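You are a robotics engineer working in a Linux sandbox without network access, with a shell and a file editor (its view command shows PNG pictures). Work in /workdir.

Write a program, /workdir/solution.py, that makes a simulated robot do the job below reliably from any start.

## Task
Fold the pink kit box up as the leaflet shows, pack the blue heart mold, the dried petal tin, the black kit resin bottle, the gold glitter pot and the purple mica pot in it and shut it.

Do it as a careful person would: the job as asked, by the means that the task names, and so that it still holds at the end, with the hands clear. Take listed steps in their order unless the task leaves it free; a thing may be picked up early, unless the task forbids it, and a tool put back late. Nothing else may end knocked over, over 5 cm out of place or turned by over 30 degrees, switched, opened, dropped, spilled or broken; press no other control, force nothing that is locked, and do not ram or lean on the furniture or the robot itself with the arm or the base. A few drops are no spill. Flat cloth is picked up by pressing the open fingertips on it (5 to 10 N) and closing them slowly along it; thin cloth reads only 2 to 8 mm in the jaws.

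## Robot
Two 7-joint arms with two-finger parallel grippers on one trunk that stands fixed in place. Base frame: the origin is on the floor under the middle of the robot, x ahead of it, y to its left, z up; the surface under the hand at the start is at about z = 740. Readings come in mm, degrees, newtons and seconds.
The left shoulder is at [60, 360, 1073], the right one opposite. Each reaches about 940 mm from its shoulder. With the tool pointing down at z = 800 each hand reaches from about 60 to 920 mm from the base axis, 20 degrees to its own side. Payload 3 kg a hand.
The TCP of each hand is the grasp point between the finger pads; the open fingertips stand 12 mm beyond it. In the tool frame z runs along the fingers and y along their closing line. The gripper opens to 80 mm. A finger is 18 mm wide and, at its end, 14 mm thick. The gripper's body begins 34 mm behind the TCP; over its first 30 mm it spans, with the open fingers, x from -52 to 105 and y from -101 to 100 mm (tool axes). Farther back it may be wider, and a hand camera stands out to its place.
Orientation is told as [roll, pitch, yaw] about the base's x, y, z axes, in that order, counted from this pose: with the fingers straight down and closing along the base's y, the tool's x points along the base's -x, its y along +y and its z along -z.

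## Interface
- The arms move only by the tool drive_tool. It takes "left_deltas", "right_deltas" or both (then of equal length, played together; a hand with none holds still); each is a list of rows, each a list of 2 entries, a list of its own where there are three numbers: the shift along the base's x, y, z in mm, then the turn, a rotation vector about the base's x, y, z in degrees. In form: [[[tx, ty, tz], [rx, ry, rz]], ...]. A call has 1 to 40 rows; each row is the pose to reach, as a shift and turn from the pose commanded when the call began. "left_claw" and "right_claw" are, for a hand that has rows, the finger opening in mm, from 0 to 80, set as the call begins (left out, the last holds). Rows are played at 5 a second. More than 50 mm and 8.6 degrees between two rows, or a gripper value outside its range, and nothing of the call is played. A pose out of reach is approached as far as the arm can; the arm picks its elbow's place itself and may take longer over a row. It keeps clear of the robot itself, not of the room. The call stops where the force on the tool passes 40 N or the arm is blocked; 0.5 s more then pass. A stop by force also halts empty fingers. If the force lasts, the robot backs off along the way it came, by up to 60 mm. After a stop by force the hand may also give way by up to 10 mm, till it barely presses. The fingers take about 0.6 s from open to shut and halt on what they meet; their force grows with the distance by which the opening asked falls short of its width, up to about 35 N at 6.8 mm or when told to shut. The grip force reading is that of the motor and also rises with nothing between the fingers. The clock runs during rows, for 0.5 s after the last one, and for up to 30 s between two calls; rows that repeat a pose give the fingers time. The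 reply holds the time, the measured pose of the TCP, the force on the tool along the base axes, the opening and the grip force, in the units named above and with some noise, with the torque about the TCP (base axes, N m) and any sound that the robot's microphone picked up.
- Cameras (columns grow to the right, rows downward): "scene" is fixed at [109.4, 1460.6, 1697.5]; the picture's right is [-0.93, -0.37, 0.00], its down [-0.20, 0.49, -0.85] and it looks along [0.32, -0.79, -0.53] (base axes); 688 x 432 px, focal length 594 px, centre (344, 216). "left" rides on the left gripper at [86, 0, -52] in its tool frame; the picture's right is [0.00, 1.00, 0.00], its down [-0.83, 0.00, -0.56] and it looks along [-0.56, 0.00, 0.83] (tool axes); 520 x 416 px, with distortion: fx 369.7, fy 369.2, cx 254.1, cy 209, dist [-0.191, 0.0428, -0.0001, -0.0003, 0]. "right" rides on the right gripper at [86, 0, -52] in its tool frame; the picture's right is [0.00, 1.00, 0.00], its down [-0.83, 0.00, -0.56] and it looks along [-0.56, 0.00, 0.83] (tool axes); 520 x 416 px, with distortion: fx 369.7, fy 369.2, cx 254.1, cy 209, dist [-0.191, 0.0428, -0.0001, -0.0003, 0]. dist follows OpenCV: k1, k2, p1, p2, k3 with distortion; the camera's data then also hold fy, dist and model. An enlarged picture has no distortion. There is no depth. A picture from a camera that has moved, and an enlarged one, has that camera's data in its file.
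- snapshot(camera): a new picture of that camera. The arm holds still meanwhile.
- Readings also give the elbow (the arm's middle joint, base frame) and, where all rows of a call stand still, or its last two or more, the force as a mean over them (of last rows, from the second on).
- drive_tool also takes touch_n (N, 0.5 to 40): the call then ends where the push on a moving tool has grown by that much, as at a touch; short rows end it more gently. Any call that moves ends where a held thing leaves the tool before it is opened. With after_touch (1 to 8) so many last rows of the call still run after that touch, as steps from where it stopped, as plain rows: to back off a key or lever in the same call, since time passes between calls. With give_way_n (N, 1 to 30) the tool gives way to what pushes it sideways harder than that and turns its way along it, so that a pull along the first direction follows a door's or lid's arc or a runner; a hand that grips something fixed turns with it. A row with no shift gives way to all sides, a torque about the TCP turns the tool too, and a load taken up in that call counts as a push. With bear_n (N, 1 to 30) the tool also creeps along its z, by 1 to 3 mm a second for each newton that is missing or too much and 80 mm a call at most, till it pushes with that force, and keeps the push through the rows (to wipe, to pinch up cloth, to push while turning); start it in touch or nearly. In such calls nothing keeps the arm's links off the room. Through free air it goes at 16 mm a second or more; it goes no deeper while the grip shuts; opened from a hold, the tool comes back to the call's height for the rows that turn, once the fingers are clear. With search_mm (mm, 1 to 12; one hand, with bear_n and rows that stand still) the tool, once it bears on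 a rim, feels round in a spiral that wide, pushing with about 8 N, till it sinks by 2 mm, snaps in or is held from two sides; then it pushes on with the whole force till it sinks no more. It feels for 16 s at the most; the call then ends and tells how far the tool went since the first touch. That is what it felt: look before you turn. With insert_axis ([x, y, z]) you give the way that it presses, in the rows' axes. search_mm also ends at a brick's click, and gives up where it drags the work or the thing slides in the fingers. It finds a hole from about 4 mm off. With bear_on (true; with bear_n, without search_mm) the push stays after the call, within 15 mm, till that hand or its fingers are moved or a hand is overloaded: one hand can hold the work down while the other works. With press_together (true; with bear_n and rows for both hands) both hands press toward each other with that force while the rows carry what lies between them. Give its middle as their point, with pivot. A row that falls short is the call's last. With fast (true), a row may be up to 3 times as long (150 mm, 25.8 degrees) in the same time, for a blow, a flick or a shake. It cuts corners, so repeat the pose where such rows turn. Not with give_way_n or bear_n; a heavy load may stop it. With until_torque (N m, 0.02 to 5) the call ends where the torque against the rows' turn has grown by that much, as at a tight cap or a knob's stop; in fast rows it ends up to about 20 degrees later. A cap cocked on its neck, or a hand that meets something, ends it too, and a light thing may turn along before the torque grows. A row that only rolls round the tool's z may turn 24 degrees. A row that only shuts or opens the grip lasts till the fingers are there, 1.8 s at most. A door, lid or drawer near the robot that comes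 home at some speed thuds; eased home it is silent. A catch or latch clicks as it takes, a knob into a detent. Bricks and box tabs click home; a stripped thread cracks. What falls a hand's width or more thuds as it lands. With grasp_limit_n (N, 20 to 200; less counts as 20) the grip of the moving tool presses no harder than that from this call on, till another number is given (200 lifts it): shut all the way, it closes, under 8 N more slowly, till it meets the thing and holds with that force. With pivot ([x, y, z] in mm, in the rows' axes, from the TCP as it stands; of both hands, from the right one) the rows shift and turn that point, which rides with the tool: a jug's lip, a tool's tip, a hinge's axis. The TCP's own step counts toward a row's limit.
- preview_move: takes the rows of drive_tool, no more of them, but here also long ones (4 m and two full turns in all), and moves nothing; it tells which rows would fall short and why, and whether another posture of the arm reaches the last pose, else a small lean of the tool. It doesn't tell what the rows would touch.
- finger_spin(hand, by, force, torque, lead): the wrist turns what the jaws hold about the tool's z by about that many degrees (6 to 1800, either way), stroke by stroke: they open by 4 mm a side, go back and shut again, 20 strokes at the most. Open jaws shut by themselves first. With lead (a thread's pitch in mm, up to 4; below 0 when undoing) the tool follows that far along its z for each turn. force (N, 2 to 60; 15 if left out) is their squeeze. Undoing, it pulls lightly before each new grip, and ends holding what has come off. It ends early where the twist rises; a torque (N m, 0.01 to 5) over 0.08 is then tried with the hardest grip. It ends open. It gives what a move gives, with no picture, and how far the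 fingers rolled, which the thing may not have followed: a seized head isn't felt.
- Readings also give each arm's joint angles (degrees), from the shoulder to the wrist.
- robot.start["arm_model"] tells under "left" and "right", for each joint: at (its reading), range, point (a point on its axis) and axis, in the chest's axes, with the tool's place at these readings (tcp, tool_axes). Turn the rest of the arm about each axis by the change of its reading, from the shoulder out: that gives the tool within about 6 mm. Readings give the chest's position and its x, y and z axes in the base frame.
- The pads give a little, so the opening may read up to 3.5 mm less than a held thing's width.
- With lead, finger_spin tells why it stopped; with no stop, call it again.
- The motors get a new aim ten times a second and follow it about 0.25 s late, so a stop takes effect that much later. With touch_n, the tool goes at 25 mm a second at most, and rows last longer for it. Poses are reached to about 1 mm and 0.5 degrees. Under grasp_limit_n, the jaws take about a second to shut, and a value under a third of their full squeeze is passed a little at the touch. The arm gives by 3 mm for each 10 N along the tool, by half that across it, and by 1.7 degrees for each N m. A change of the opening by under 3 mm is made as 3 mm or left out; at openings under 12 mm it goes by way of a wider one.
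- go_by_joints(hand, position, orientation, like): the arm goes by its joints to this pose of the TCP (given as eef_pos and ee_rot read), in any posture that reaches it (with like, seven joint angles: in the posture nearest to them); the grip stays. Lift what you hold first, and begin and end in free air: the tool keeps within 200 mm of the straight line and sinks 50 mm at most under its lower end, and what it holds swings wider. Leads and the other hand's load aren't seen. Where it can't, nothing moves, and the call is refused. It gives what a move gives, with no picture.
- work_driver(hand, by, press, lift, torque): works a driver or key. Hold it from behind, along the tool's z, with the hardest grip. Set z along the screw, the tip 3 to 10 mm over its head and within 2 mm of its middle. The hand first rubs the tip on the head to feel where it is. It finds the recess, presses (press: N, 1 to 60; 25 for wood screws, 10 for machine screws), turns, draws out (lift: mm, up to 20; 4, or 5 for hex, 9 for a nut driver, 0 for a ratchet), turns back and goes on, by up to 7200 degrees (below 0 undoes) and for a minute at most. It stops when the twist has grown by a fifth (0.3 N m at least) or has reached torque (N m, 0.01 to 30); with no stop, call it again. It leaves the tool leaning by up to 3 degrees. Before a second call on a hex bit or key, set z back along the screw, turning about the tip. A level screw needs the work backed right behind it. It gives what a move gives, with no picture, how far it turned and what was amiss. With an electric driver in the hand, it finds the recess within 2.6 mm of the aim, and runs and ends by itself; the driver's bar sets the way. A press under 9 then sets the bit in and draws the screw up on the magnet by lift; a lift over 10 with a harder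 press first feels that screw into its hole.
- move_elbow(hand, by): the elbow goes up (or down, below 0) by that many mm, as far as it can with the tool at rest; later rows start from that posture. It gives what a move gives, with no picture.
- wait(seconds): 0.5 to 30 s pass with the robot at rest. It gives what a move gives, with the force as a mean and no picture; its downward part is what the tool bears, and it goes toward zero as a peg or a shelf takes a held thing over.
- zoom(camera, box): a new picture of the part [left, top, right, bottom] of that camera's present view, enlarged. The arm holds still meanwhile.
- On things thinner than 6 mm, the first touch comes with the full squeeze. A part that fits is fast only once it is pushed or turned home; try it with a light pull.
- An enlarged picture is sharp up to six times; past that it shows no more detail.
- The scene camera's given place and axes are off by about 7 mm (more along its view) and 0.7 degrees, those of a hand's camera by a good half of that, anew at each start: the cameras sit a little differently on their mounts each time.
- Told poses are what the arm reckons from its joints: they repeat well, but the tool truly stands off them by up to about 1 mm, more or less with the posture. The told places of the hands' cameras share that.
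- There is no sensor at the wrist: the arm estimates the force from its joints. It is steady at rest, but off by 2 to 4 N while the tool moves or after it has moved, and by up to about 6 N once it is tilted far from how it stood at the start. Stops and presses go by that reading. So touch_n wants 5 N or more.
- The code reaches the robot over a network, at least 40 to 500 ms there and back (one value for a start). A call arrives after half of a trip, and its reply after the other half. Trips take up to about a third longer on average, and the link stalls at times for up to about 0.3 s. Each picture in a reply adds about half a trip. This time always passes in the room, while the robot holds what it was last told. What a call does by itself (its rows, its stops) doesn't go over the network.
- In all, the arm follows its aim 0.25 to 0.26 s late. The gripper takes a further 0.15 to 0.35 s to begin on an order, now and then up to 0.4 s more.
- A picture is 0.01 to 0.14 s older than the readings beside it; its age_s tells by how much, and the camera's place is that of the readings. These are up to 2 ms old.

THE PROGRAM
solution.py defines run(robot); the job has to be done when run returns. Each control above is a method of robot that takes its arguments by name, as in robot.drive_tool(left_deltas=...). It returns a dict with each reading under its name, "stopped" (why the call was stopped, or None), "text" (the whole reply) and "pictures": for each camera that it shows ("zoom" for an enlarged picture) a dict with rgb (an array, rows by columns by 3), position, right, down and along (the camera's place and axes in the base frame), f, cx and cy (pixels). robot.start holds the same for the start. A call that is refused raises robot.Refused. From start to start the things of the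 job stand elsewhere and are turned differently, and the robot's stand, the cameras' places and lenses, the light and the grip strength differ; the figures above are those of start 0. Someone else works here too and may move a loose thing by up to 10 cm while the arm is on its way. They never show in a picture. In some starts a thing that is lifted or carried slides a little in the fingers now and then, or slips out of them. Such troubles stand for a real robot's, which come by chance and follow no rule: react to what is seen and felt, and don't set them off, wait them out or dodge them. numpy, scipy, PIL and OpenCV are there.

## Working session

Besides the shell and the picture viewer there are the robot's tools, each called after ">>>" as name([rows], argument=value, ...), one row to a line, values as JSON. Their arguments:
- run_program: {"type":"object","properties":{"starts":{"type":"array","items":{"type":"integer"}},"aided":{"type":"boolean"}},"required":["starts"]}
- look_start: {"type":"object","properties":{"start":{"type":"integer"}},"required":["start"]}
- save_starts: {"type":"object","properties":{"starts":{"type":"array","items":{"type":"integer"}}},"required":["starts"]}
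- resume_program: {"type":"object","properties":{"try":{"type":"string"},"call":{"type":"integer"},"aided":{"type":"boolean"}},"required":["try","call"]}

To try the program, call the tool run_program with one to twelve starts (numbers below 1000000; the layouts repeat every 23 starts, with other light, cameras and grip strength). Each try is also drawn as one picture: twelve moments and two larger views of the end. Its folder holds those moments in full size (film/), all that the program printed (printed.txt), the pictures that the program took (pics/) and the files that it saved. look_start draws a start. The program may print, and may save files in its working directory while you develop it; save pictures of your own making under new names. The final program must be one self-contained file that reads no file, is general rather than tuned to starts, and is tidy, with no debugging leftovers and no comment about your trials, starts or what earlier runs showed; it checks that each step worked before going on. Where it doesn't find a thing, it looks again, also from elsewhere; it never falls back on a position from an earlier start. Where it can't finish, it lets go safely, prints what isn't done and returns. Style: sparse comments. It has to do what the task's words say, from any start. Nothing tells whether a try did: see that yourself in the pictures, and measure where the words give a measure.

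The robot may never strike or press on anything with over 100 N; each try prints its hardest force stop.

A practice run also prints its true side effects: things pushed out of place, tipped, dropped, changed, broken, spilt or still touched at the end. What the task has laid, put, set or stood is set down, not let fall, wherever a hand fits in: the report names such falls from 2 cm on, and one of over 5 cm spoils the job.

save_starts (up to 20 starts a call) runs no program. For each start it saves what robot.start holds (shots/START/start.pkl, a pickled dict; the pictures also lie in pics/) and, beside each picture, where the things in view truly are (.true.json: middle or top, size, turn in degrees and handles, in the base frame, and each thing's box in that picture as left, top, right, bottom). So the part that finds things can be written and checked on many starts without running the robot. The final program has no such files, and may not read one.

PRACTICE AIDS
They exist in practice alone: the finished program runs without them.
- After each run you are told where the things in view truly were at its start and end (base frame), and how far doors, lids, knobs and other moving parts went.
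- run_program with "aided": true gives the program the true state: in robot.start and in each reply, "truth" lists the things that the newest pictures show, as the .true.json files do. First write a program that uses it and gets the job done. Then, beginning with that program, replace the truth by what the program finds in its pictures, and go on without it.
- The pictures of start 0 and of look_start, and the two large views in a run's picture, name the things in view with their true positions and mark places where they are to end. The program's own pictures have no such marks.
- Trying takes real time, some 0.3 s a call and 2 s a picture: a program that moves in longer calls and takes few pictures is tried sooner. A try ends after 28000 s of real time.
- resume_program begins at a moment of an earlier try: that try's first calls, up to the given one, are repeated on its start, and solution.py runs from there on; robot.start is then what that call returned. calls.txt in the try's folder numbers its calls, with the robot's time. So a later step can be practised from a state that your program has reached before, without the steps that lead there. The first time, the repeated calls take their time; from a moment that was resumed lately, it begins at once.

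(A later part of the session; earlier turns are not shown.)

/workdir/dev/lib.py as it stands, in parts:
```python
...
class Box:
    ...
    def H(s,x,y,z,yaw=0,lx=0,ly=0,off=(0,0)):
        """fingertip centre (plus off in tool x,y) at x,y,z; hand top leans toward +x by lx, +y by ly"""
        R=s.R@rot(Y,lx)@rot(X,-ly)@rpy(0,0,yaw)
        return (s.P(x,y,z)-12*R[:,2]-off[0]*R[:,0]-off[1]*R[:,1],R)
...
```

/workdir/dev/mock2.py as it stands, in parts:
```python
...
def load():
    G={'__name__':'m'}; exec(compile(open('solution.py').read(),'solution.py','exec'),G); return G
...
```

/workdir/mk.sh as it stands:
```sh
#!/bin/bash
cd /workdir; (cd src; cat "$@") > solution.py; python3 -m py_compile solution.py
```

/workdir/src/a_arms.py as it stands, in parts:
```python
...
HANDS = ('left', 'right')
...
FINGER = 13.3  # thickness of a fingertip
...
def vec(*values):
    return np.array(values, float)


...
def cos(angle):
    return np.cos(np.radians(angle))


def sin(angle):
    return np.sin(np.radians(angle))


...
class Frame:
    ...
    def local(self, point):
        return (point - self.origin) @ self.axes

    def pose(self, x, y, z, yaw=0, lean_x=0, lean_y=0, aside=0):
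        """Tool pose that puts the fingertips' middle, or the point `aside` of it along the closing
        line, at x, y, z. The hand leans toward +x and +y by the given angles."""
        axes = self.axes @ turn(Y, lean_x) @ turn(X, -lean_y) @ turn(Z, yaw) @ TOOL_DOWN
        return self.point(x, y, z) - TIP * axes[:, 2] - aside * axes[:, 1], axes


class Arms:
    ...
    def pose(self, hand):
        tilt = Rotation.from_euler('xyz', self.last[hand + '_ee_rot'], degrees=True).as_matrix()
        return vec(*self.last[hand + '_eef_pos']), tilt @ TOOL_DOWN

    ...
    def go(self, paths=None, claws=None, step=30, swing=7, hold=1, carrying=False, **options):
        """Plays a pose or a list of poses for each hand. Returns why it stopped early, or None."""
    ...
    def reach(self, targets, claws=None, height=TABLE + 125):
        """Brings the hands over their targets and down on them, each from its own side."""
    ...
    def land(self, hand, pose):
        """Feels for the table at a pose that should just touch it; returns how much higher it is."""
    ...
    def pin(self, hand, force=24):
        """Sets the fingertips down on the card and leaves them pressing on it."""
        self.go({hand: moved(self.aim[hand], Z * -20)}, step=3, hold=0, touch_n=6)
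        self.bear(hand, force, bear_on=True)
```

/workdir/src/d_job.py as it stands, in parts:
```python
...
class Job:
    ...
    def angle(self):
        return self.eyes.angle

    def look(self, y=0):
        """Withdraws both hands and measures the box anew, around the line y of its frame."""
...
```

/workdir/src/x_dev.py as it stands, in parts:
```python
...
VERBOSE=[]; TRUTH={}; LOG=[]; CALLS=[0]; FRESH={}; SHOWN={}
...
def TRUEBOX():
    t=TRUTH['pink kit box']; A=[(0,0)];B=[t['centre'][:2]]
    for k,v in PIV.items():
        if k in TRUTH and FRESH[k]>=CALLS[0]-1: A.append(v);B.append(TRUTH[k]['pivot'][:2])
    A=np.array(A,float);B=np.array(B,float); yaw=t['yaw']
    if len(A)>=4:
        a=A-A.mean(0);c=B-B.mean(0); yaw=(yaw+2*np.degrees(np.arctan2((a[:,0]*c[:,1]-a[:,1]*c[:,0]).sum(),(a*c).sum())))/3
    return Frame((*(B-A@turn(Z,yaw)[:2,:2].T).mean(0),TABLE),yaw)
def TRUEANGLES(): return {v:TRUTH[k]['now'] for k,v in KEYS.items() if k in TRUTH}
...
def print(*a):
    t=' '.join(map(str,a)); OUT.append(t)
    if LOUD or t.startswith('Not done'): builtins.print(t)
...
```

View /workdir/pics/a.png

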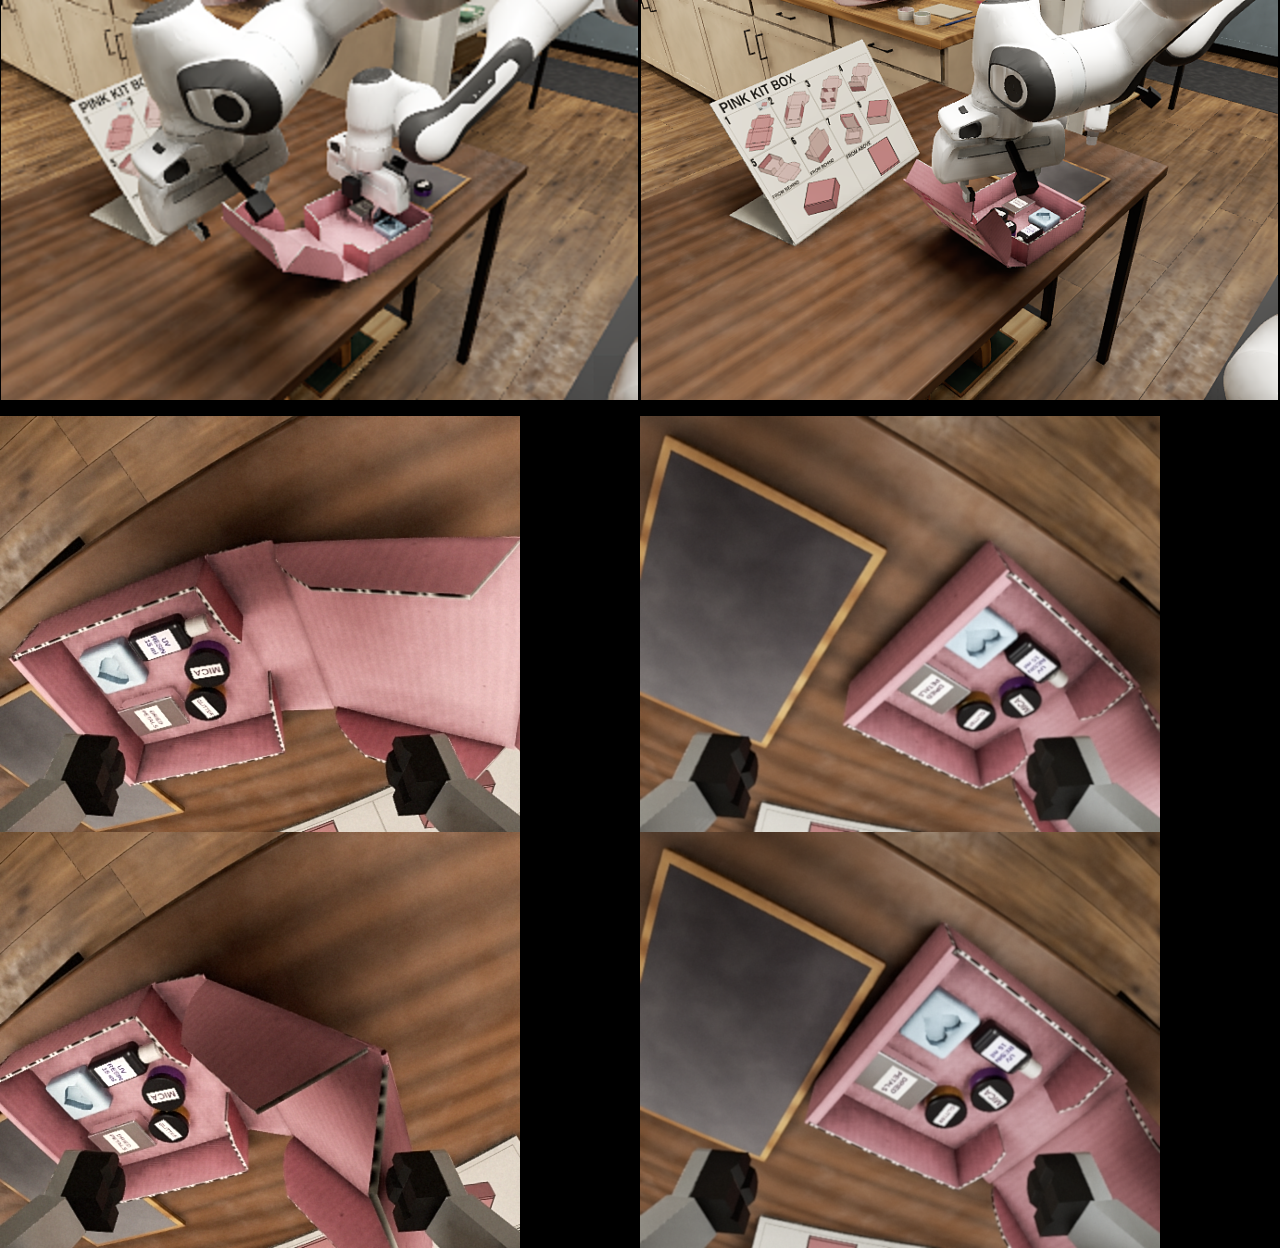

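```bash
cd /workdir; python3 - <<'E'
import pickle,numpy as np
np.set_printoptions(suppress=True,precision=0,linewidth=200)
for st in (1,3,9,19):
    L=pickle.load(open(f'runs/046_start{st}/log.pkl','rb'))
    for e in L:
        if e['hand']=='right' and (e['call']==16 or 'crease_inner' in e['where']):
            r=e['last']; print(st,e['call'],*[(np.array(r[h+'_joint angles']),np.array(r[h+'_elbow'])) for h in ('left','right')])
print(L[0]['reply'].keys(), L[0]['pic'].keys())
st=pickle.load(open('shots/0/start.pkl','rb')); print([ (j['range']) for j in st['arm_model']['left']['joints']] if 'joints' in st['arm_model']['left'] else st['arm_model']['left'])
E
```

```text
1 16 (array([ 16.,   6., -16., 130.,   2.,  44., -32.]), array([ 172.,  351., 1380.])) (array([33., 31.,  8., 93., -5., 57., 13.]), array([ 248., -225., 1303.]))
1 105 (array([ -0.,  -6.,   4., 145.,   1.,  41., -27.]), array([ 110.,  355., 1396.])) (array([ 27.,  19.,  16., 112.,  -7.,  50.,  17.]), array([ 208., -259., 1346.]))
3 16 (array([ 22.,  -3., -12., 141.,  -1.,  41., -20.]), array([ 126.,  353., 1393.])) (array([ 33.,  15.,   5., 117.,  -2.,  48.,   9.]), array([ 191., -267., 1357.]))
3 105 (array([ 20.,  -6., -16., 145.,  -3.,  41., -24.]), array([ 111.,  366., 1396.])) (array([ 33.,  18.,  10., 113.,  -4.,  49.,  14.]), array([ 199., -253., 1349.]))
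9 16 (array([ 19.,   6., -17., 130.,   3.,  44., -29.]), array([ 175.,  345., 1379.])) (array([30., 28.,  9., 97., -6., 55., 12.]), array([ 245., -239., 1313.]))
9 105 (array([ 19.,  -7., -16., 146.,  -3.,  41., -24.]), array([ 107.,  367., 1396.])) (array([ 28.,  18.,  15., 113.,  -6.,  49.,  16.]), array([ 203., -259., 1349.]))
19 16 (array([-88., -51.,  87., 133.,  59.,  66., -66.]), array([ 133.,  113., 1274.])) (array([ 33.,  21.,   7., 108.,  -3.,  51.,  11.]), array([ 215., -249., 1338.]))
19 105 (array([-78., -39.,  81., 142.,  48.,  57., -61.]), array([  99.,  157., 1326.])) (array([ 14.,  20.,  30., 113., -13.,  50.,  21.]), array([ 219., -277., 1346.]))
dict_keys(['stopped', 'text', 'taken']) dict_keys(['position', 'right', 'down', 'along', 'f', 'cx', 'cy', 'fy', 'dist', 'model', 'age_s', 'rgb'])
{'at': [6.81, 8.67, 4.96, 106.15, -0.78, 65.24, 12.03], 'range': [[-164.0, 164.0], [-99.0, 99.0], [-164.0, 164.0], [6.0, 174.0], [-164.0, 164.0], [-33.0, 179.0], [-209.0, 119.0]], 'point': [[60.0, 360.0, 0.0], [60.0, 360.0, 0.0], [107.3, 354.4, 312.4], [187.1, 337.6, 300.0], [562.1, 258.7, 213.9], [562.1, 258.7, 213.9], [648.1, 240.3, 106.9]], 'axis': [[0.0, 0.0, -1.0], [0.1186, 0.9929, 0.0], [-0.1497, 0.0179, -0.9886], [0.203, 0.9791, -0.013], [-0.8878, 0.1897, 0.4193], [0.2086, 0.978, -0.0007], [0.0006, 0.0006, 1.0]], 'slides': [False, False, False, False, False, False, False], 'tcp': [648.1, 240.2, 6.9], 'tool_axes': [[-1.0, 0.0002, 0.0006], [0.0002, 1.0, -0.0006], [-0.0006, -0.0006, -1.0]]}
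```

```bash
cd /workdir; cat > src/y_exp.py <<'E'
LOUD=True
def work(s):
    s.eyes.box=TRUEBOX(); s.angle.update(TRUEANGLES())
    arms,box=s.arms,s.box; side=-1; L=44
    edge=lambda r, z: box.pose(side * (86.5 + FINGER + r), 264, z, -90, 0, 15)
    arms.reach({'left': edge(L + 8, 14),'right': box.pose(0, 178, 14, 90, 0, -20)}, dict.fromkeys(HANDS, 0))
    fl=3+arms.land('left', edge(L + 7, 3)); print('floor',fl,arms.pose('left')[0])
    arms.pin('right')
    VERBOSE.extend('LW LID left right'.split())
    for pts in ([(L,0)],[(L-7,0)]*2,[((L-7)*cos(a),(L-7)*sin(a)) for a in (3,10)],[((L-7)*cos(a),(L-7)*sin(a)) for a in (20,30,40)]):
        arms.go({'left':[edge(r,z+fl) for r,z in pts]},step=4,hold=0)
        print('     ',box.local(arms.pose('left')[0])-box.local(edge(0,fl)[0]),box.local(arms.pose('right')[0]),box.local(vec(*TRUTH['left lid wing']['pivot'])))
    VERBOSE.clear(); s.look(130)
Job.work=work
E
bash mk.sh a_arms.py c_truth.py d_job.py x_dev.py y_exp.py; grep box runs/046_start7/out.txt | tail -5;  cat > t10.py <<'E'
import runpy,numpy as np
L=runpy.run_path('dev/lib.py'); B=L['Box']((600,84),-9)
for yh,lh,yw,lw in ((178,-20,264,15),(195,-22,264,15),(205,-24,264,15),(195,-24,260,18),(205,-24,266,20),(215,-24,266,20)):
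    o=[]
    for s in (1,-1):
        for r,z in ((52,3),(0,40),(-41,6)):
            l=B.H(s*(99.8+r),yw,z,-90,0,lw); h=B.H(0,yh,6,90,0,lh); o.append((L['clearance'](l,h),L['planner'](l,h)))
    print(yh,lh,yw,lw,np.min(o,0))
E
python3 t10.py
```

```text
#143 slide_by_front  box 598,82,-9.0
#157 crease_on_lid RW=95 box 603,84,-7.0
#171 crease_on_lid LW=2 box 603,86,-8.0
#185 crease_on_lid LW=10 box 602,86,-10.0
#195 look  box 605,89,-11.2
178 -20 264 15 [33.1 22.1]
195 -22 264 15 [26.1 13.3]
205 -24 264 15 [24.8 11.2]
195 -24 260 18 [26.7 26.9]
205 -24 266 20 [26.1 30. ]
215 -24 266 20 [24.8 21. ]
```

>>> resume_program(try="046_start7", call=157, aided=true)

```text
start 7: the program ran to its end; ended at 350 s after 13 calls; force stops 1, the hardest at 40 N; side effects: none; picture: runs/047_start7/film.png
truly, at the start (base frame, mm): pink kit box middle [624.0, 202.0, 741.0], turned 15.0 degrees; blue heart mold middle [760.0, -177.0, 757.0], turned -88.0 degrees; pink kit box inside top [624.0, 204.0, 743.0], turned 15.0 degrees; dried petal tin middle [631.0, -192.0, 757.0], turned -80.0 degrees; black kit resin bottle middle [745.0, -93.0, 758.0], turned -79.0 degrees; gold glitter pot middle [656.0, -104.0, 759.0], turned -73.0 degrees; purple mica pot middle [572.0, -119.0, 759.0], turned -91.0 degrees; pink kit box left side middle [510.0, 172.0, 741.0], turned to 0.0 degrees (shut 90.0, open 0.0); pink kit box back wall middle [595.0, 312.0, 741.0], turned to -0.0 degrees (shut 90.0, open 0.0); pink kit box front wall middle [653.0, 93.0, 741.0], turned to -0.0 degrees (shut 90.0, open 0.0); pink kit box left back ear middle [481.0, 281.0, 741.0], turned to 0.0 degrees (shut 90.0, open 0.0); pink kit box left front ear middle [539.0,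 63.0, 741.0], turned to -0.0 degrees (shut 90.0, open 0.0); pink kit box wall top middle [661.0, 64.0, 741.0], turned to -0.0 degrees (shut 90.0, open 0.0); pink kit box right side middle [738.0, 233.0, 741.0], turned to -0.0 degrees (shut 90.0, open 0.0); kit goods board middle [665.0, -145.0, 744.0], turned -83.0 degrees; pink kit box inner wall middle [669.0, 36.0, 741.0], turned to -0.0 degrees (shut 90.0, open 0.0)
truly, at the end (base frame, mm): pink kit box middle [604.0, 86.0, 742.0], turned -8.0 degrees; pink kit box inside top [605.0, 87.0, 743.0], turned -8.0 degrees; dried petal tin middle [631.0, -192.0, 757.0], turned -80.0 degrees; black kit resin bottle middle [745.0, -93.0, 758.0], turned -79.0 degrees; gold glitter pot middle [656.0, -104.0, 759.0], turned -73.0 degrees; purple mica pot middle [572.0, -119.0, 759.0], turned -91.0 degrees; pink kit box wall top middle [593.0, 3.0, 795.0], turned to 82.2 degrees (shut 90.0, open 0.0); pink kit box left side middle [513.0, 98.0, 768.0], turned to 88.8 degrees (shut 90.0, open 0.0); pink kit box left front ear middle [531.0, 11.0, 769.0], turned to 89.6 degrees (shut 90.0, open 0.0); pink kit box inner wall middle [594.0, 7.0, 769.0], turned to 97.0 degrees (shut 90.0, open 0.0); pink kit box front wall middle [593.0, 0.0, 768.0], turned to 89.5 degrees (shut 90.0, open 0.0); pink kit box left lid wing middle [528.0, 323.0, 742.0], turned to 0.3 degrees (shut 90.0, open 0.0); pink kit box left back ear middle [554.0, 181.0, 769.0], turned to 81.3 degrees (shut 90.0, open 0.0); pink kit box lid middle [635.0, 305.0, 741.0], turned to 0.0 degrees (shut 90.0, open 0.0); pink kit box right side middle [696.0, 73.0, 768.0], turned to 88.8 degrees (shut 90.0, open 0.0); pink kit box lid flap middle [649.0, 407.0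, 742.0], turned to 0.1 degrees (shut 90.0, open 0.0)
truly, parts that move: pink kit box left side turns from 90 (shut) to 0 (open) degrees: 0 at the start, 0 to 160.4 on the way, 88.8 at the end; pink kit box back wall turns from 90 (shut) to 0 (open) degrees: -0 at the start, -0.5 to 0.9 on the way, -0 at the end; pink kit box front wall turns from 90 (shut) to 0 (open) degrees: -0 at the start, -0 to 90.4 on the way, 89.5 at the end; pink kit box left back ear turns from 90 (shut) to 0 (open) degrees: 0 at the start, -76 to 156.8 on the way, 81.3 at the end; pink kit box left front ear turns from 90 (shut) to 0 (open) degrees: -0 at the start, -76.1 to 157.1 on the way, 89.6 at the end; pink kit box wall top turns from 90 (shut) to 0 (open) degrees: -0 at the start, -0 to 133.6 on the way, 82.2 at the end; pink kit box right side turns from 90 (shut) to 0 (open) degrees: -0 at the start, -0 to 159.1 on the way, 88.8 at the end; pink kit box inner wall turns from 90 (shut) to 0 (open) degrees: -0 at the start, -1.4 to 108.5 on the way, 97 at the end
floor 2.808890084531254 [485.9 367.7 754.2]
 #6  LID=0 LW=0 lF[-1, 0, 0] w0.0 g20 rF[-7, -5, 24] w0.0 g21 [605.0, 86.0] -8.0 
      [-44.4   0.    0.3] [  2.4 175.9  17. ] [-82.7 224.3   1. ]
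 #7  LID=0 LW=0 lF[-6, 1, 0] w0.0 g19 rF[-4, -4, 23] w0.0 g21 [606.0, 87.0] -8.0 
      [-39.2   0.4  -0.1] [  3.  176.2  17.1] [-81.9 225.4   1. ]
 #8  LID=0 LW=7 lF[-5, 3, -3] w0.0 g20 rF[-3, -2, 23] w0.0 g21 [606.0, 87.0] -8.0 
      [-38.4   0.5   5.5] [  3.1 176.2  17.1] [-81.9 225.4   1. ]
 #9  LID=0 LW=0 lF[0, 0, -1] w0.0 g19 rF[-2, -1, 23] w0.0 g21 [606.0, 87.0] -8.0 
      [-29.3  -0.5  24.3] [  3.6 176.6  16.9] [-80.9 225.6   1. ]
#13 look LS=89 RS=89 LF=90 RF=90 LB=81 RB=81 FW=90 WT=82 IW=97 RW=95 box 605,86,-8.0
```

```bash
cd /workdir; ls; ls src dev; wc -l src/*
```

```text
__pycache__
dev
mk.sh
mont.py
out.txt
pics
runs
shots
solution.py
src
start0
t1.py
t10.py
t2.py
t3.py
t4.py
t5.py
t6.py
t7.py
t8.py
t9.py
dev:
e1.py
e2.py
e2m.py
e3.py
e3m.py
last.sh
lib.py
lid.py
mk.sh
mock.py
mock2.py
p1.py
p2.py
steps.py
vis.py

src:
a_arms.py
c_truth.py
d_job.py
x_dev.py
y_exp.py
  201 src/a_arms.py
   24 src/c_truth.py
  310 src/d_job.py
   60 src/x_dev.py
   14 src/y_exp.py
  609 total
```

```bash
cd /workdir; cat src/a_arms.py
```

```text
"""Folds the pink kit box, packs the five kit goods in it and shuts it.

Lengths are in mm and angles in degrees. The box frame has its origin under the middle of the
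box's floor, y toward the lid and z up.
"""
import re

import cv2
import numpy as np
from scipy.spatial.transform import Rotation

HANDS = ('left', 'right')
OTHER = {'left': 'right', 'right': 'left'}
SIGN = {'left': 1, 'right': -1}
X, Y, Z = np.eye(3)
TOOL_DOWN = np.diag([-1.0, 1.0, -1.0])
TABLE = 740.0
TIP = 12.0  # from the TCP to the fingertips
FINGER = 13.3  # thickness of a fingertip


class Jam(Exception):
    """A move ended at the force limit, was blocked or was refused."""


class GiveUp(Exception):
    """A step failed in all its attempts."""


def vec(*values):
    return np.array(values, float)


def unit(v):
    return v / np.linalg.norm(v, axis=-1, keepdims=True)


def cos(angle):
    return np.cos(np.radians(angle))


def sin(angle):
    return np.sin(np.radians(angle))


def wrap(angle, period=360):
    return (angle + period / 2) % period - period / 2


def turn(axis, angle):
    x, y, z = axis
    k = np.array([[0, -z, y], [z, 0, -x], [-y, x, 0]], float)
    return np.eye(3) + sin(angle) * k + (1 - cos(angle)) * k @ k


def to_rotvec(matrix):
    return Rotation.from_matrix(matrix).as_rotvec(degrees=True)


def from_rotvec(rotvec):
    return Rotation.from_rotvec(rotvec, degrees=True).as_matrix()


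def moved(pose, shift):
    return pose[0] + shift, pose[1]


def at_least(pose, height):
    return moved(pose, Z * max(0, height - pose[0][2]))


class Frame:
    """A level frame: that of the box, or of a thing to be grasped."""

    def __init__(self, origin, yaw):
        self.origin, self.yaw, self.axes = np.array(origin, float), yaw, turn(Z, yaw)

    def point(self, x, y, z=0):
        return self.origin + self.axes @ vec(x, y, z)

    def local(self, point):
        return (point - self.origin) @ self.axes

    def pose(self, x, y, z, yaw=0, lean_x=0, lean_y=0, aside=0):
        """Tool pose that puts the fingertips' middle, or the point `aside` of it along the closing
        line, at x, y, z. The hand leans toward +x and +y by the given angles."""
        axes = self.axes @ turn(Y, lean_x) @ turn(X, -lean_y) @ turn(Z, yaw) @ TOOL_DOWN
        return self.point(x, y, z) - TIP * axes[:, 2] - aside * axes[:, 1], axes


class Arms:
    """Moves the hands through absolute poses (position, axes)."""

    def __init__(self, robot):
        self.robot, self.last, self.clicks, self.aim = robot, robot.start, 0, {}
        self.sync(*HANDS)

    def pose(self, hand):
        tilt = Rotation.from_euler('xyz', self.last[hand + '_ee_rot'], degrees=True).as_matrix()
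        return vec(*self.last[hand + '_eef_pos']), tilt @ TOOL_DOWN

    def force(self, hand):
        return vec(*self.last[hand + '_wrist_force'])

    def width(self, hand):
        return self.last[hand + '_width']

    def sync(self, *hands):
        for hand in hands:
            self.aim[hand] = self.pose(hand)

    def rows(self, paths, step, swing):
        """Cuts the paths into rows; the hands pass their n-th poses together."""
        length = max(map(len, paths.values()))
        paths = {h: [self.aim[h], *p] + p[-1:] * (length - len(p)) for h, p in paths.items()}
        rows = {h: [] for h in paths}
        for i in range(length):
            legs = {h: (p[i + 1][0] - p[i][0], to_rotvec(p[i + 1][1] @ p[i][1].T)) for h, p in paths.items()}
            size = max(max(np.linalg.norm(s) / step, np.linalg.norm(r) / swing) for s, r in legs.values())
            count = max(1, int(np.ceil(size - 1e-6)))
            for hand, (shift, rotvec) in legs.items():
                position, axes = paths[hand][i]
                rows[hand] += [(position + shift * f, from_rotvec(rotvec * f) @ axes)
                               for f in np.arange(1, count + 1) / count]
        return rows

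    def drive(self, rows, claws, options):
        request = dict(options, **{hand + '_claw': float(width) for hand, width in claws.items()})
        for hand, poses in rows.items():
            position, axes = self.aim[hand]
            request[hand + '_deltas'] = [[(p - position).tolist(), to_rotvec(a @ axes.T).tolist()] for p, a in poses]
        try:
            self.last = self.robot.drive_tool(**request)
        except self.robot.Refused as refusal:
            raise Jam(str(refusal))
        self.clicks += sum(line.count('click') for line in self.last['text'].splitlines() if 'heard' in line)
        self.aim.update({hand: poses[-1] for hand, poses in rows.items()})
        return self.last['stopped']

    def go(self, paths=None, claws=None, step=30, swing=7, hold=1, carrying=False, **options):
        """Plays a pose or a list of poses for each hand. Returns why it stopped early, or None."""
        claws = claws or {}
        paths = {h: p if isinstance(p, list) else [p] for h, p in (paths or {}).items()}
        paths.update({h: [self.aim[h]] for h in claws if h not in paths})
        rows = {h: r + r[-1:] * hold for h, r in self.rows(paths, step, swing).items()}
        done, resumed = 0, 0
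        while done < len(next(iter(rows.values()))):
            stop = self.drive({h: r[done:done + 40] for h, r in rows.items()}, claws, options)
            short = any(np.linalg.norm(self.pose(h)[0] - self.aim[h][0]) > 14 for h in rows)
            if stop or short or 'bear_n' in options:
                self.sync(*rows)
            if not stop:
                done += 40
            elif 'held thing left' in stop:
                # Card that passes between open fingers also counts as leaving them.
                resumed += 1
                if carrying or resumed > 8:
                    return stop
                row = re.search(r'row (\d+)', self.last['text'])
                done += max(0, int(row.group(1)) - 2) if row else 0
            elif 'as much as was asked' in stop:
                return stop
            else:
                self.sync(*HANDS)
                raise Jam(stop)
        return None

    def grip(self, hand, width, **options):
        self.go(claws={hand: width}, hold=3, **options)
        return self.width(hand)

    def reach(self, targets, claws=None, height=TABLE + 125):
        """Brings the hands over their targets and down on them, each from its own side."""
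        paths = {}
        for hand, target in targets.items():
            wide = moved(target, Y * 25 * SIGN[hand])
            paths[hand] = [at_least(self.aim[hand], height), at_least(wide, height), moved(target, Z * 25), target]
        self.go(paths, claws, step=45, swing=8, hold=2)
        self.sync(*targets)

    def lift(self, *hands, height=TABLE + 125):
        """Draws the hands straight up."""
        self.go({hand: at_least(self.aim[hand], height) for hand in hands}, hold=0)
        self.sync(*hands)

    def land(self, hand, pose):
        """Feels for the table at a pose that should just touch it; returns how much higher it is."""
        self.go({hand: moved(pose, Z * 4)}, step=4)
        try:
            self.go({hand: moved(pose, Z * -5)}, step=1, hold=0, touch_n=5)
        except Jam:
            pass
        return self.pose(hand)[0][2] - pose[0][2] + 0.2

    def bear(self, hand, force, **options):
        self.go({hand: self.aim[hand]}, hold=5, bear_n=force, insert_axis=[0, 0, -1], **options)

    def pin(self, hand, force=24):
        """Sets the fingertips down on the card and leaves them pressing on it."""
        self.go({hand: moved(self.aim[hand], Z * -20)}, step=3, hold=0, touch_n=6)
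        self.bear(hand, force, bear_on=True)
```

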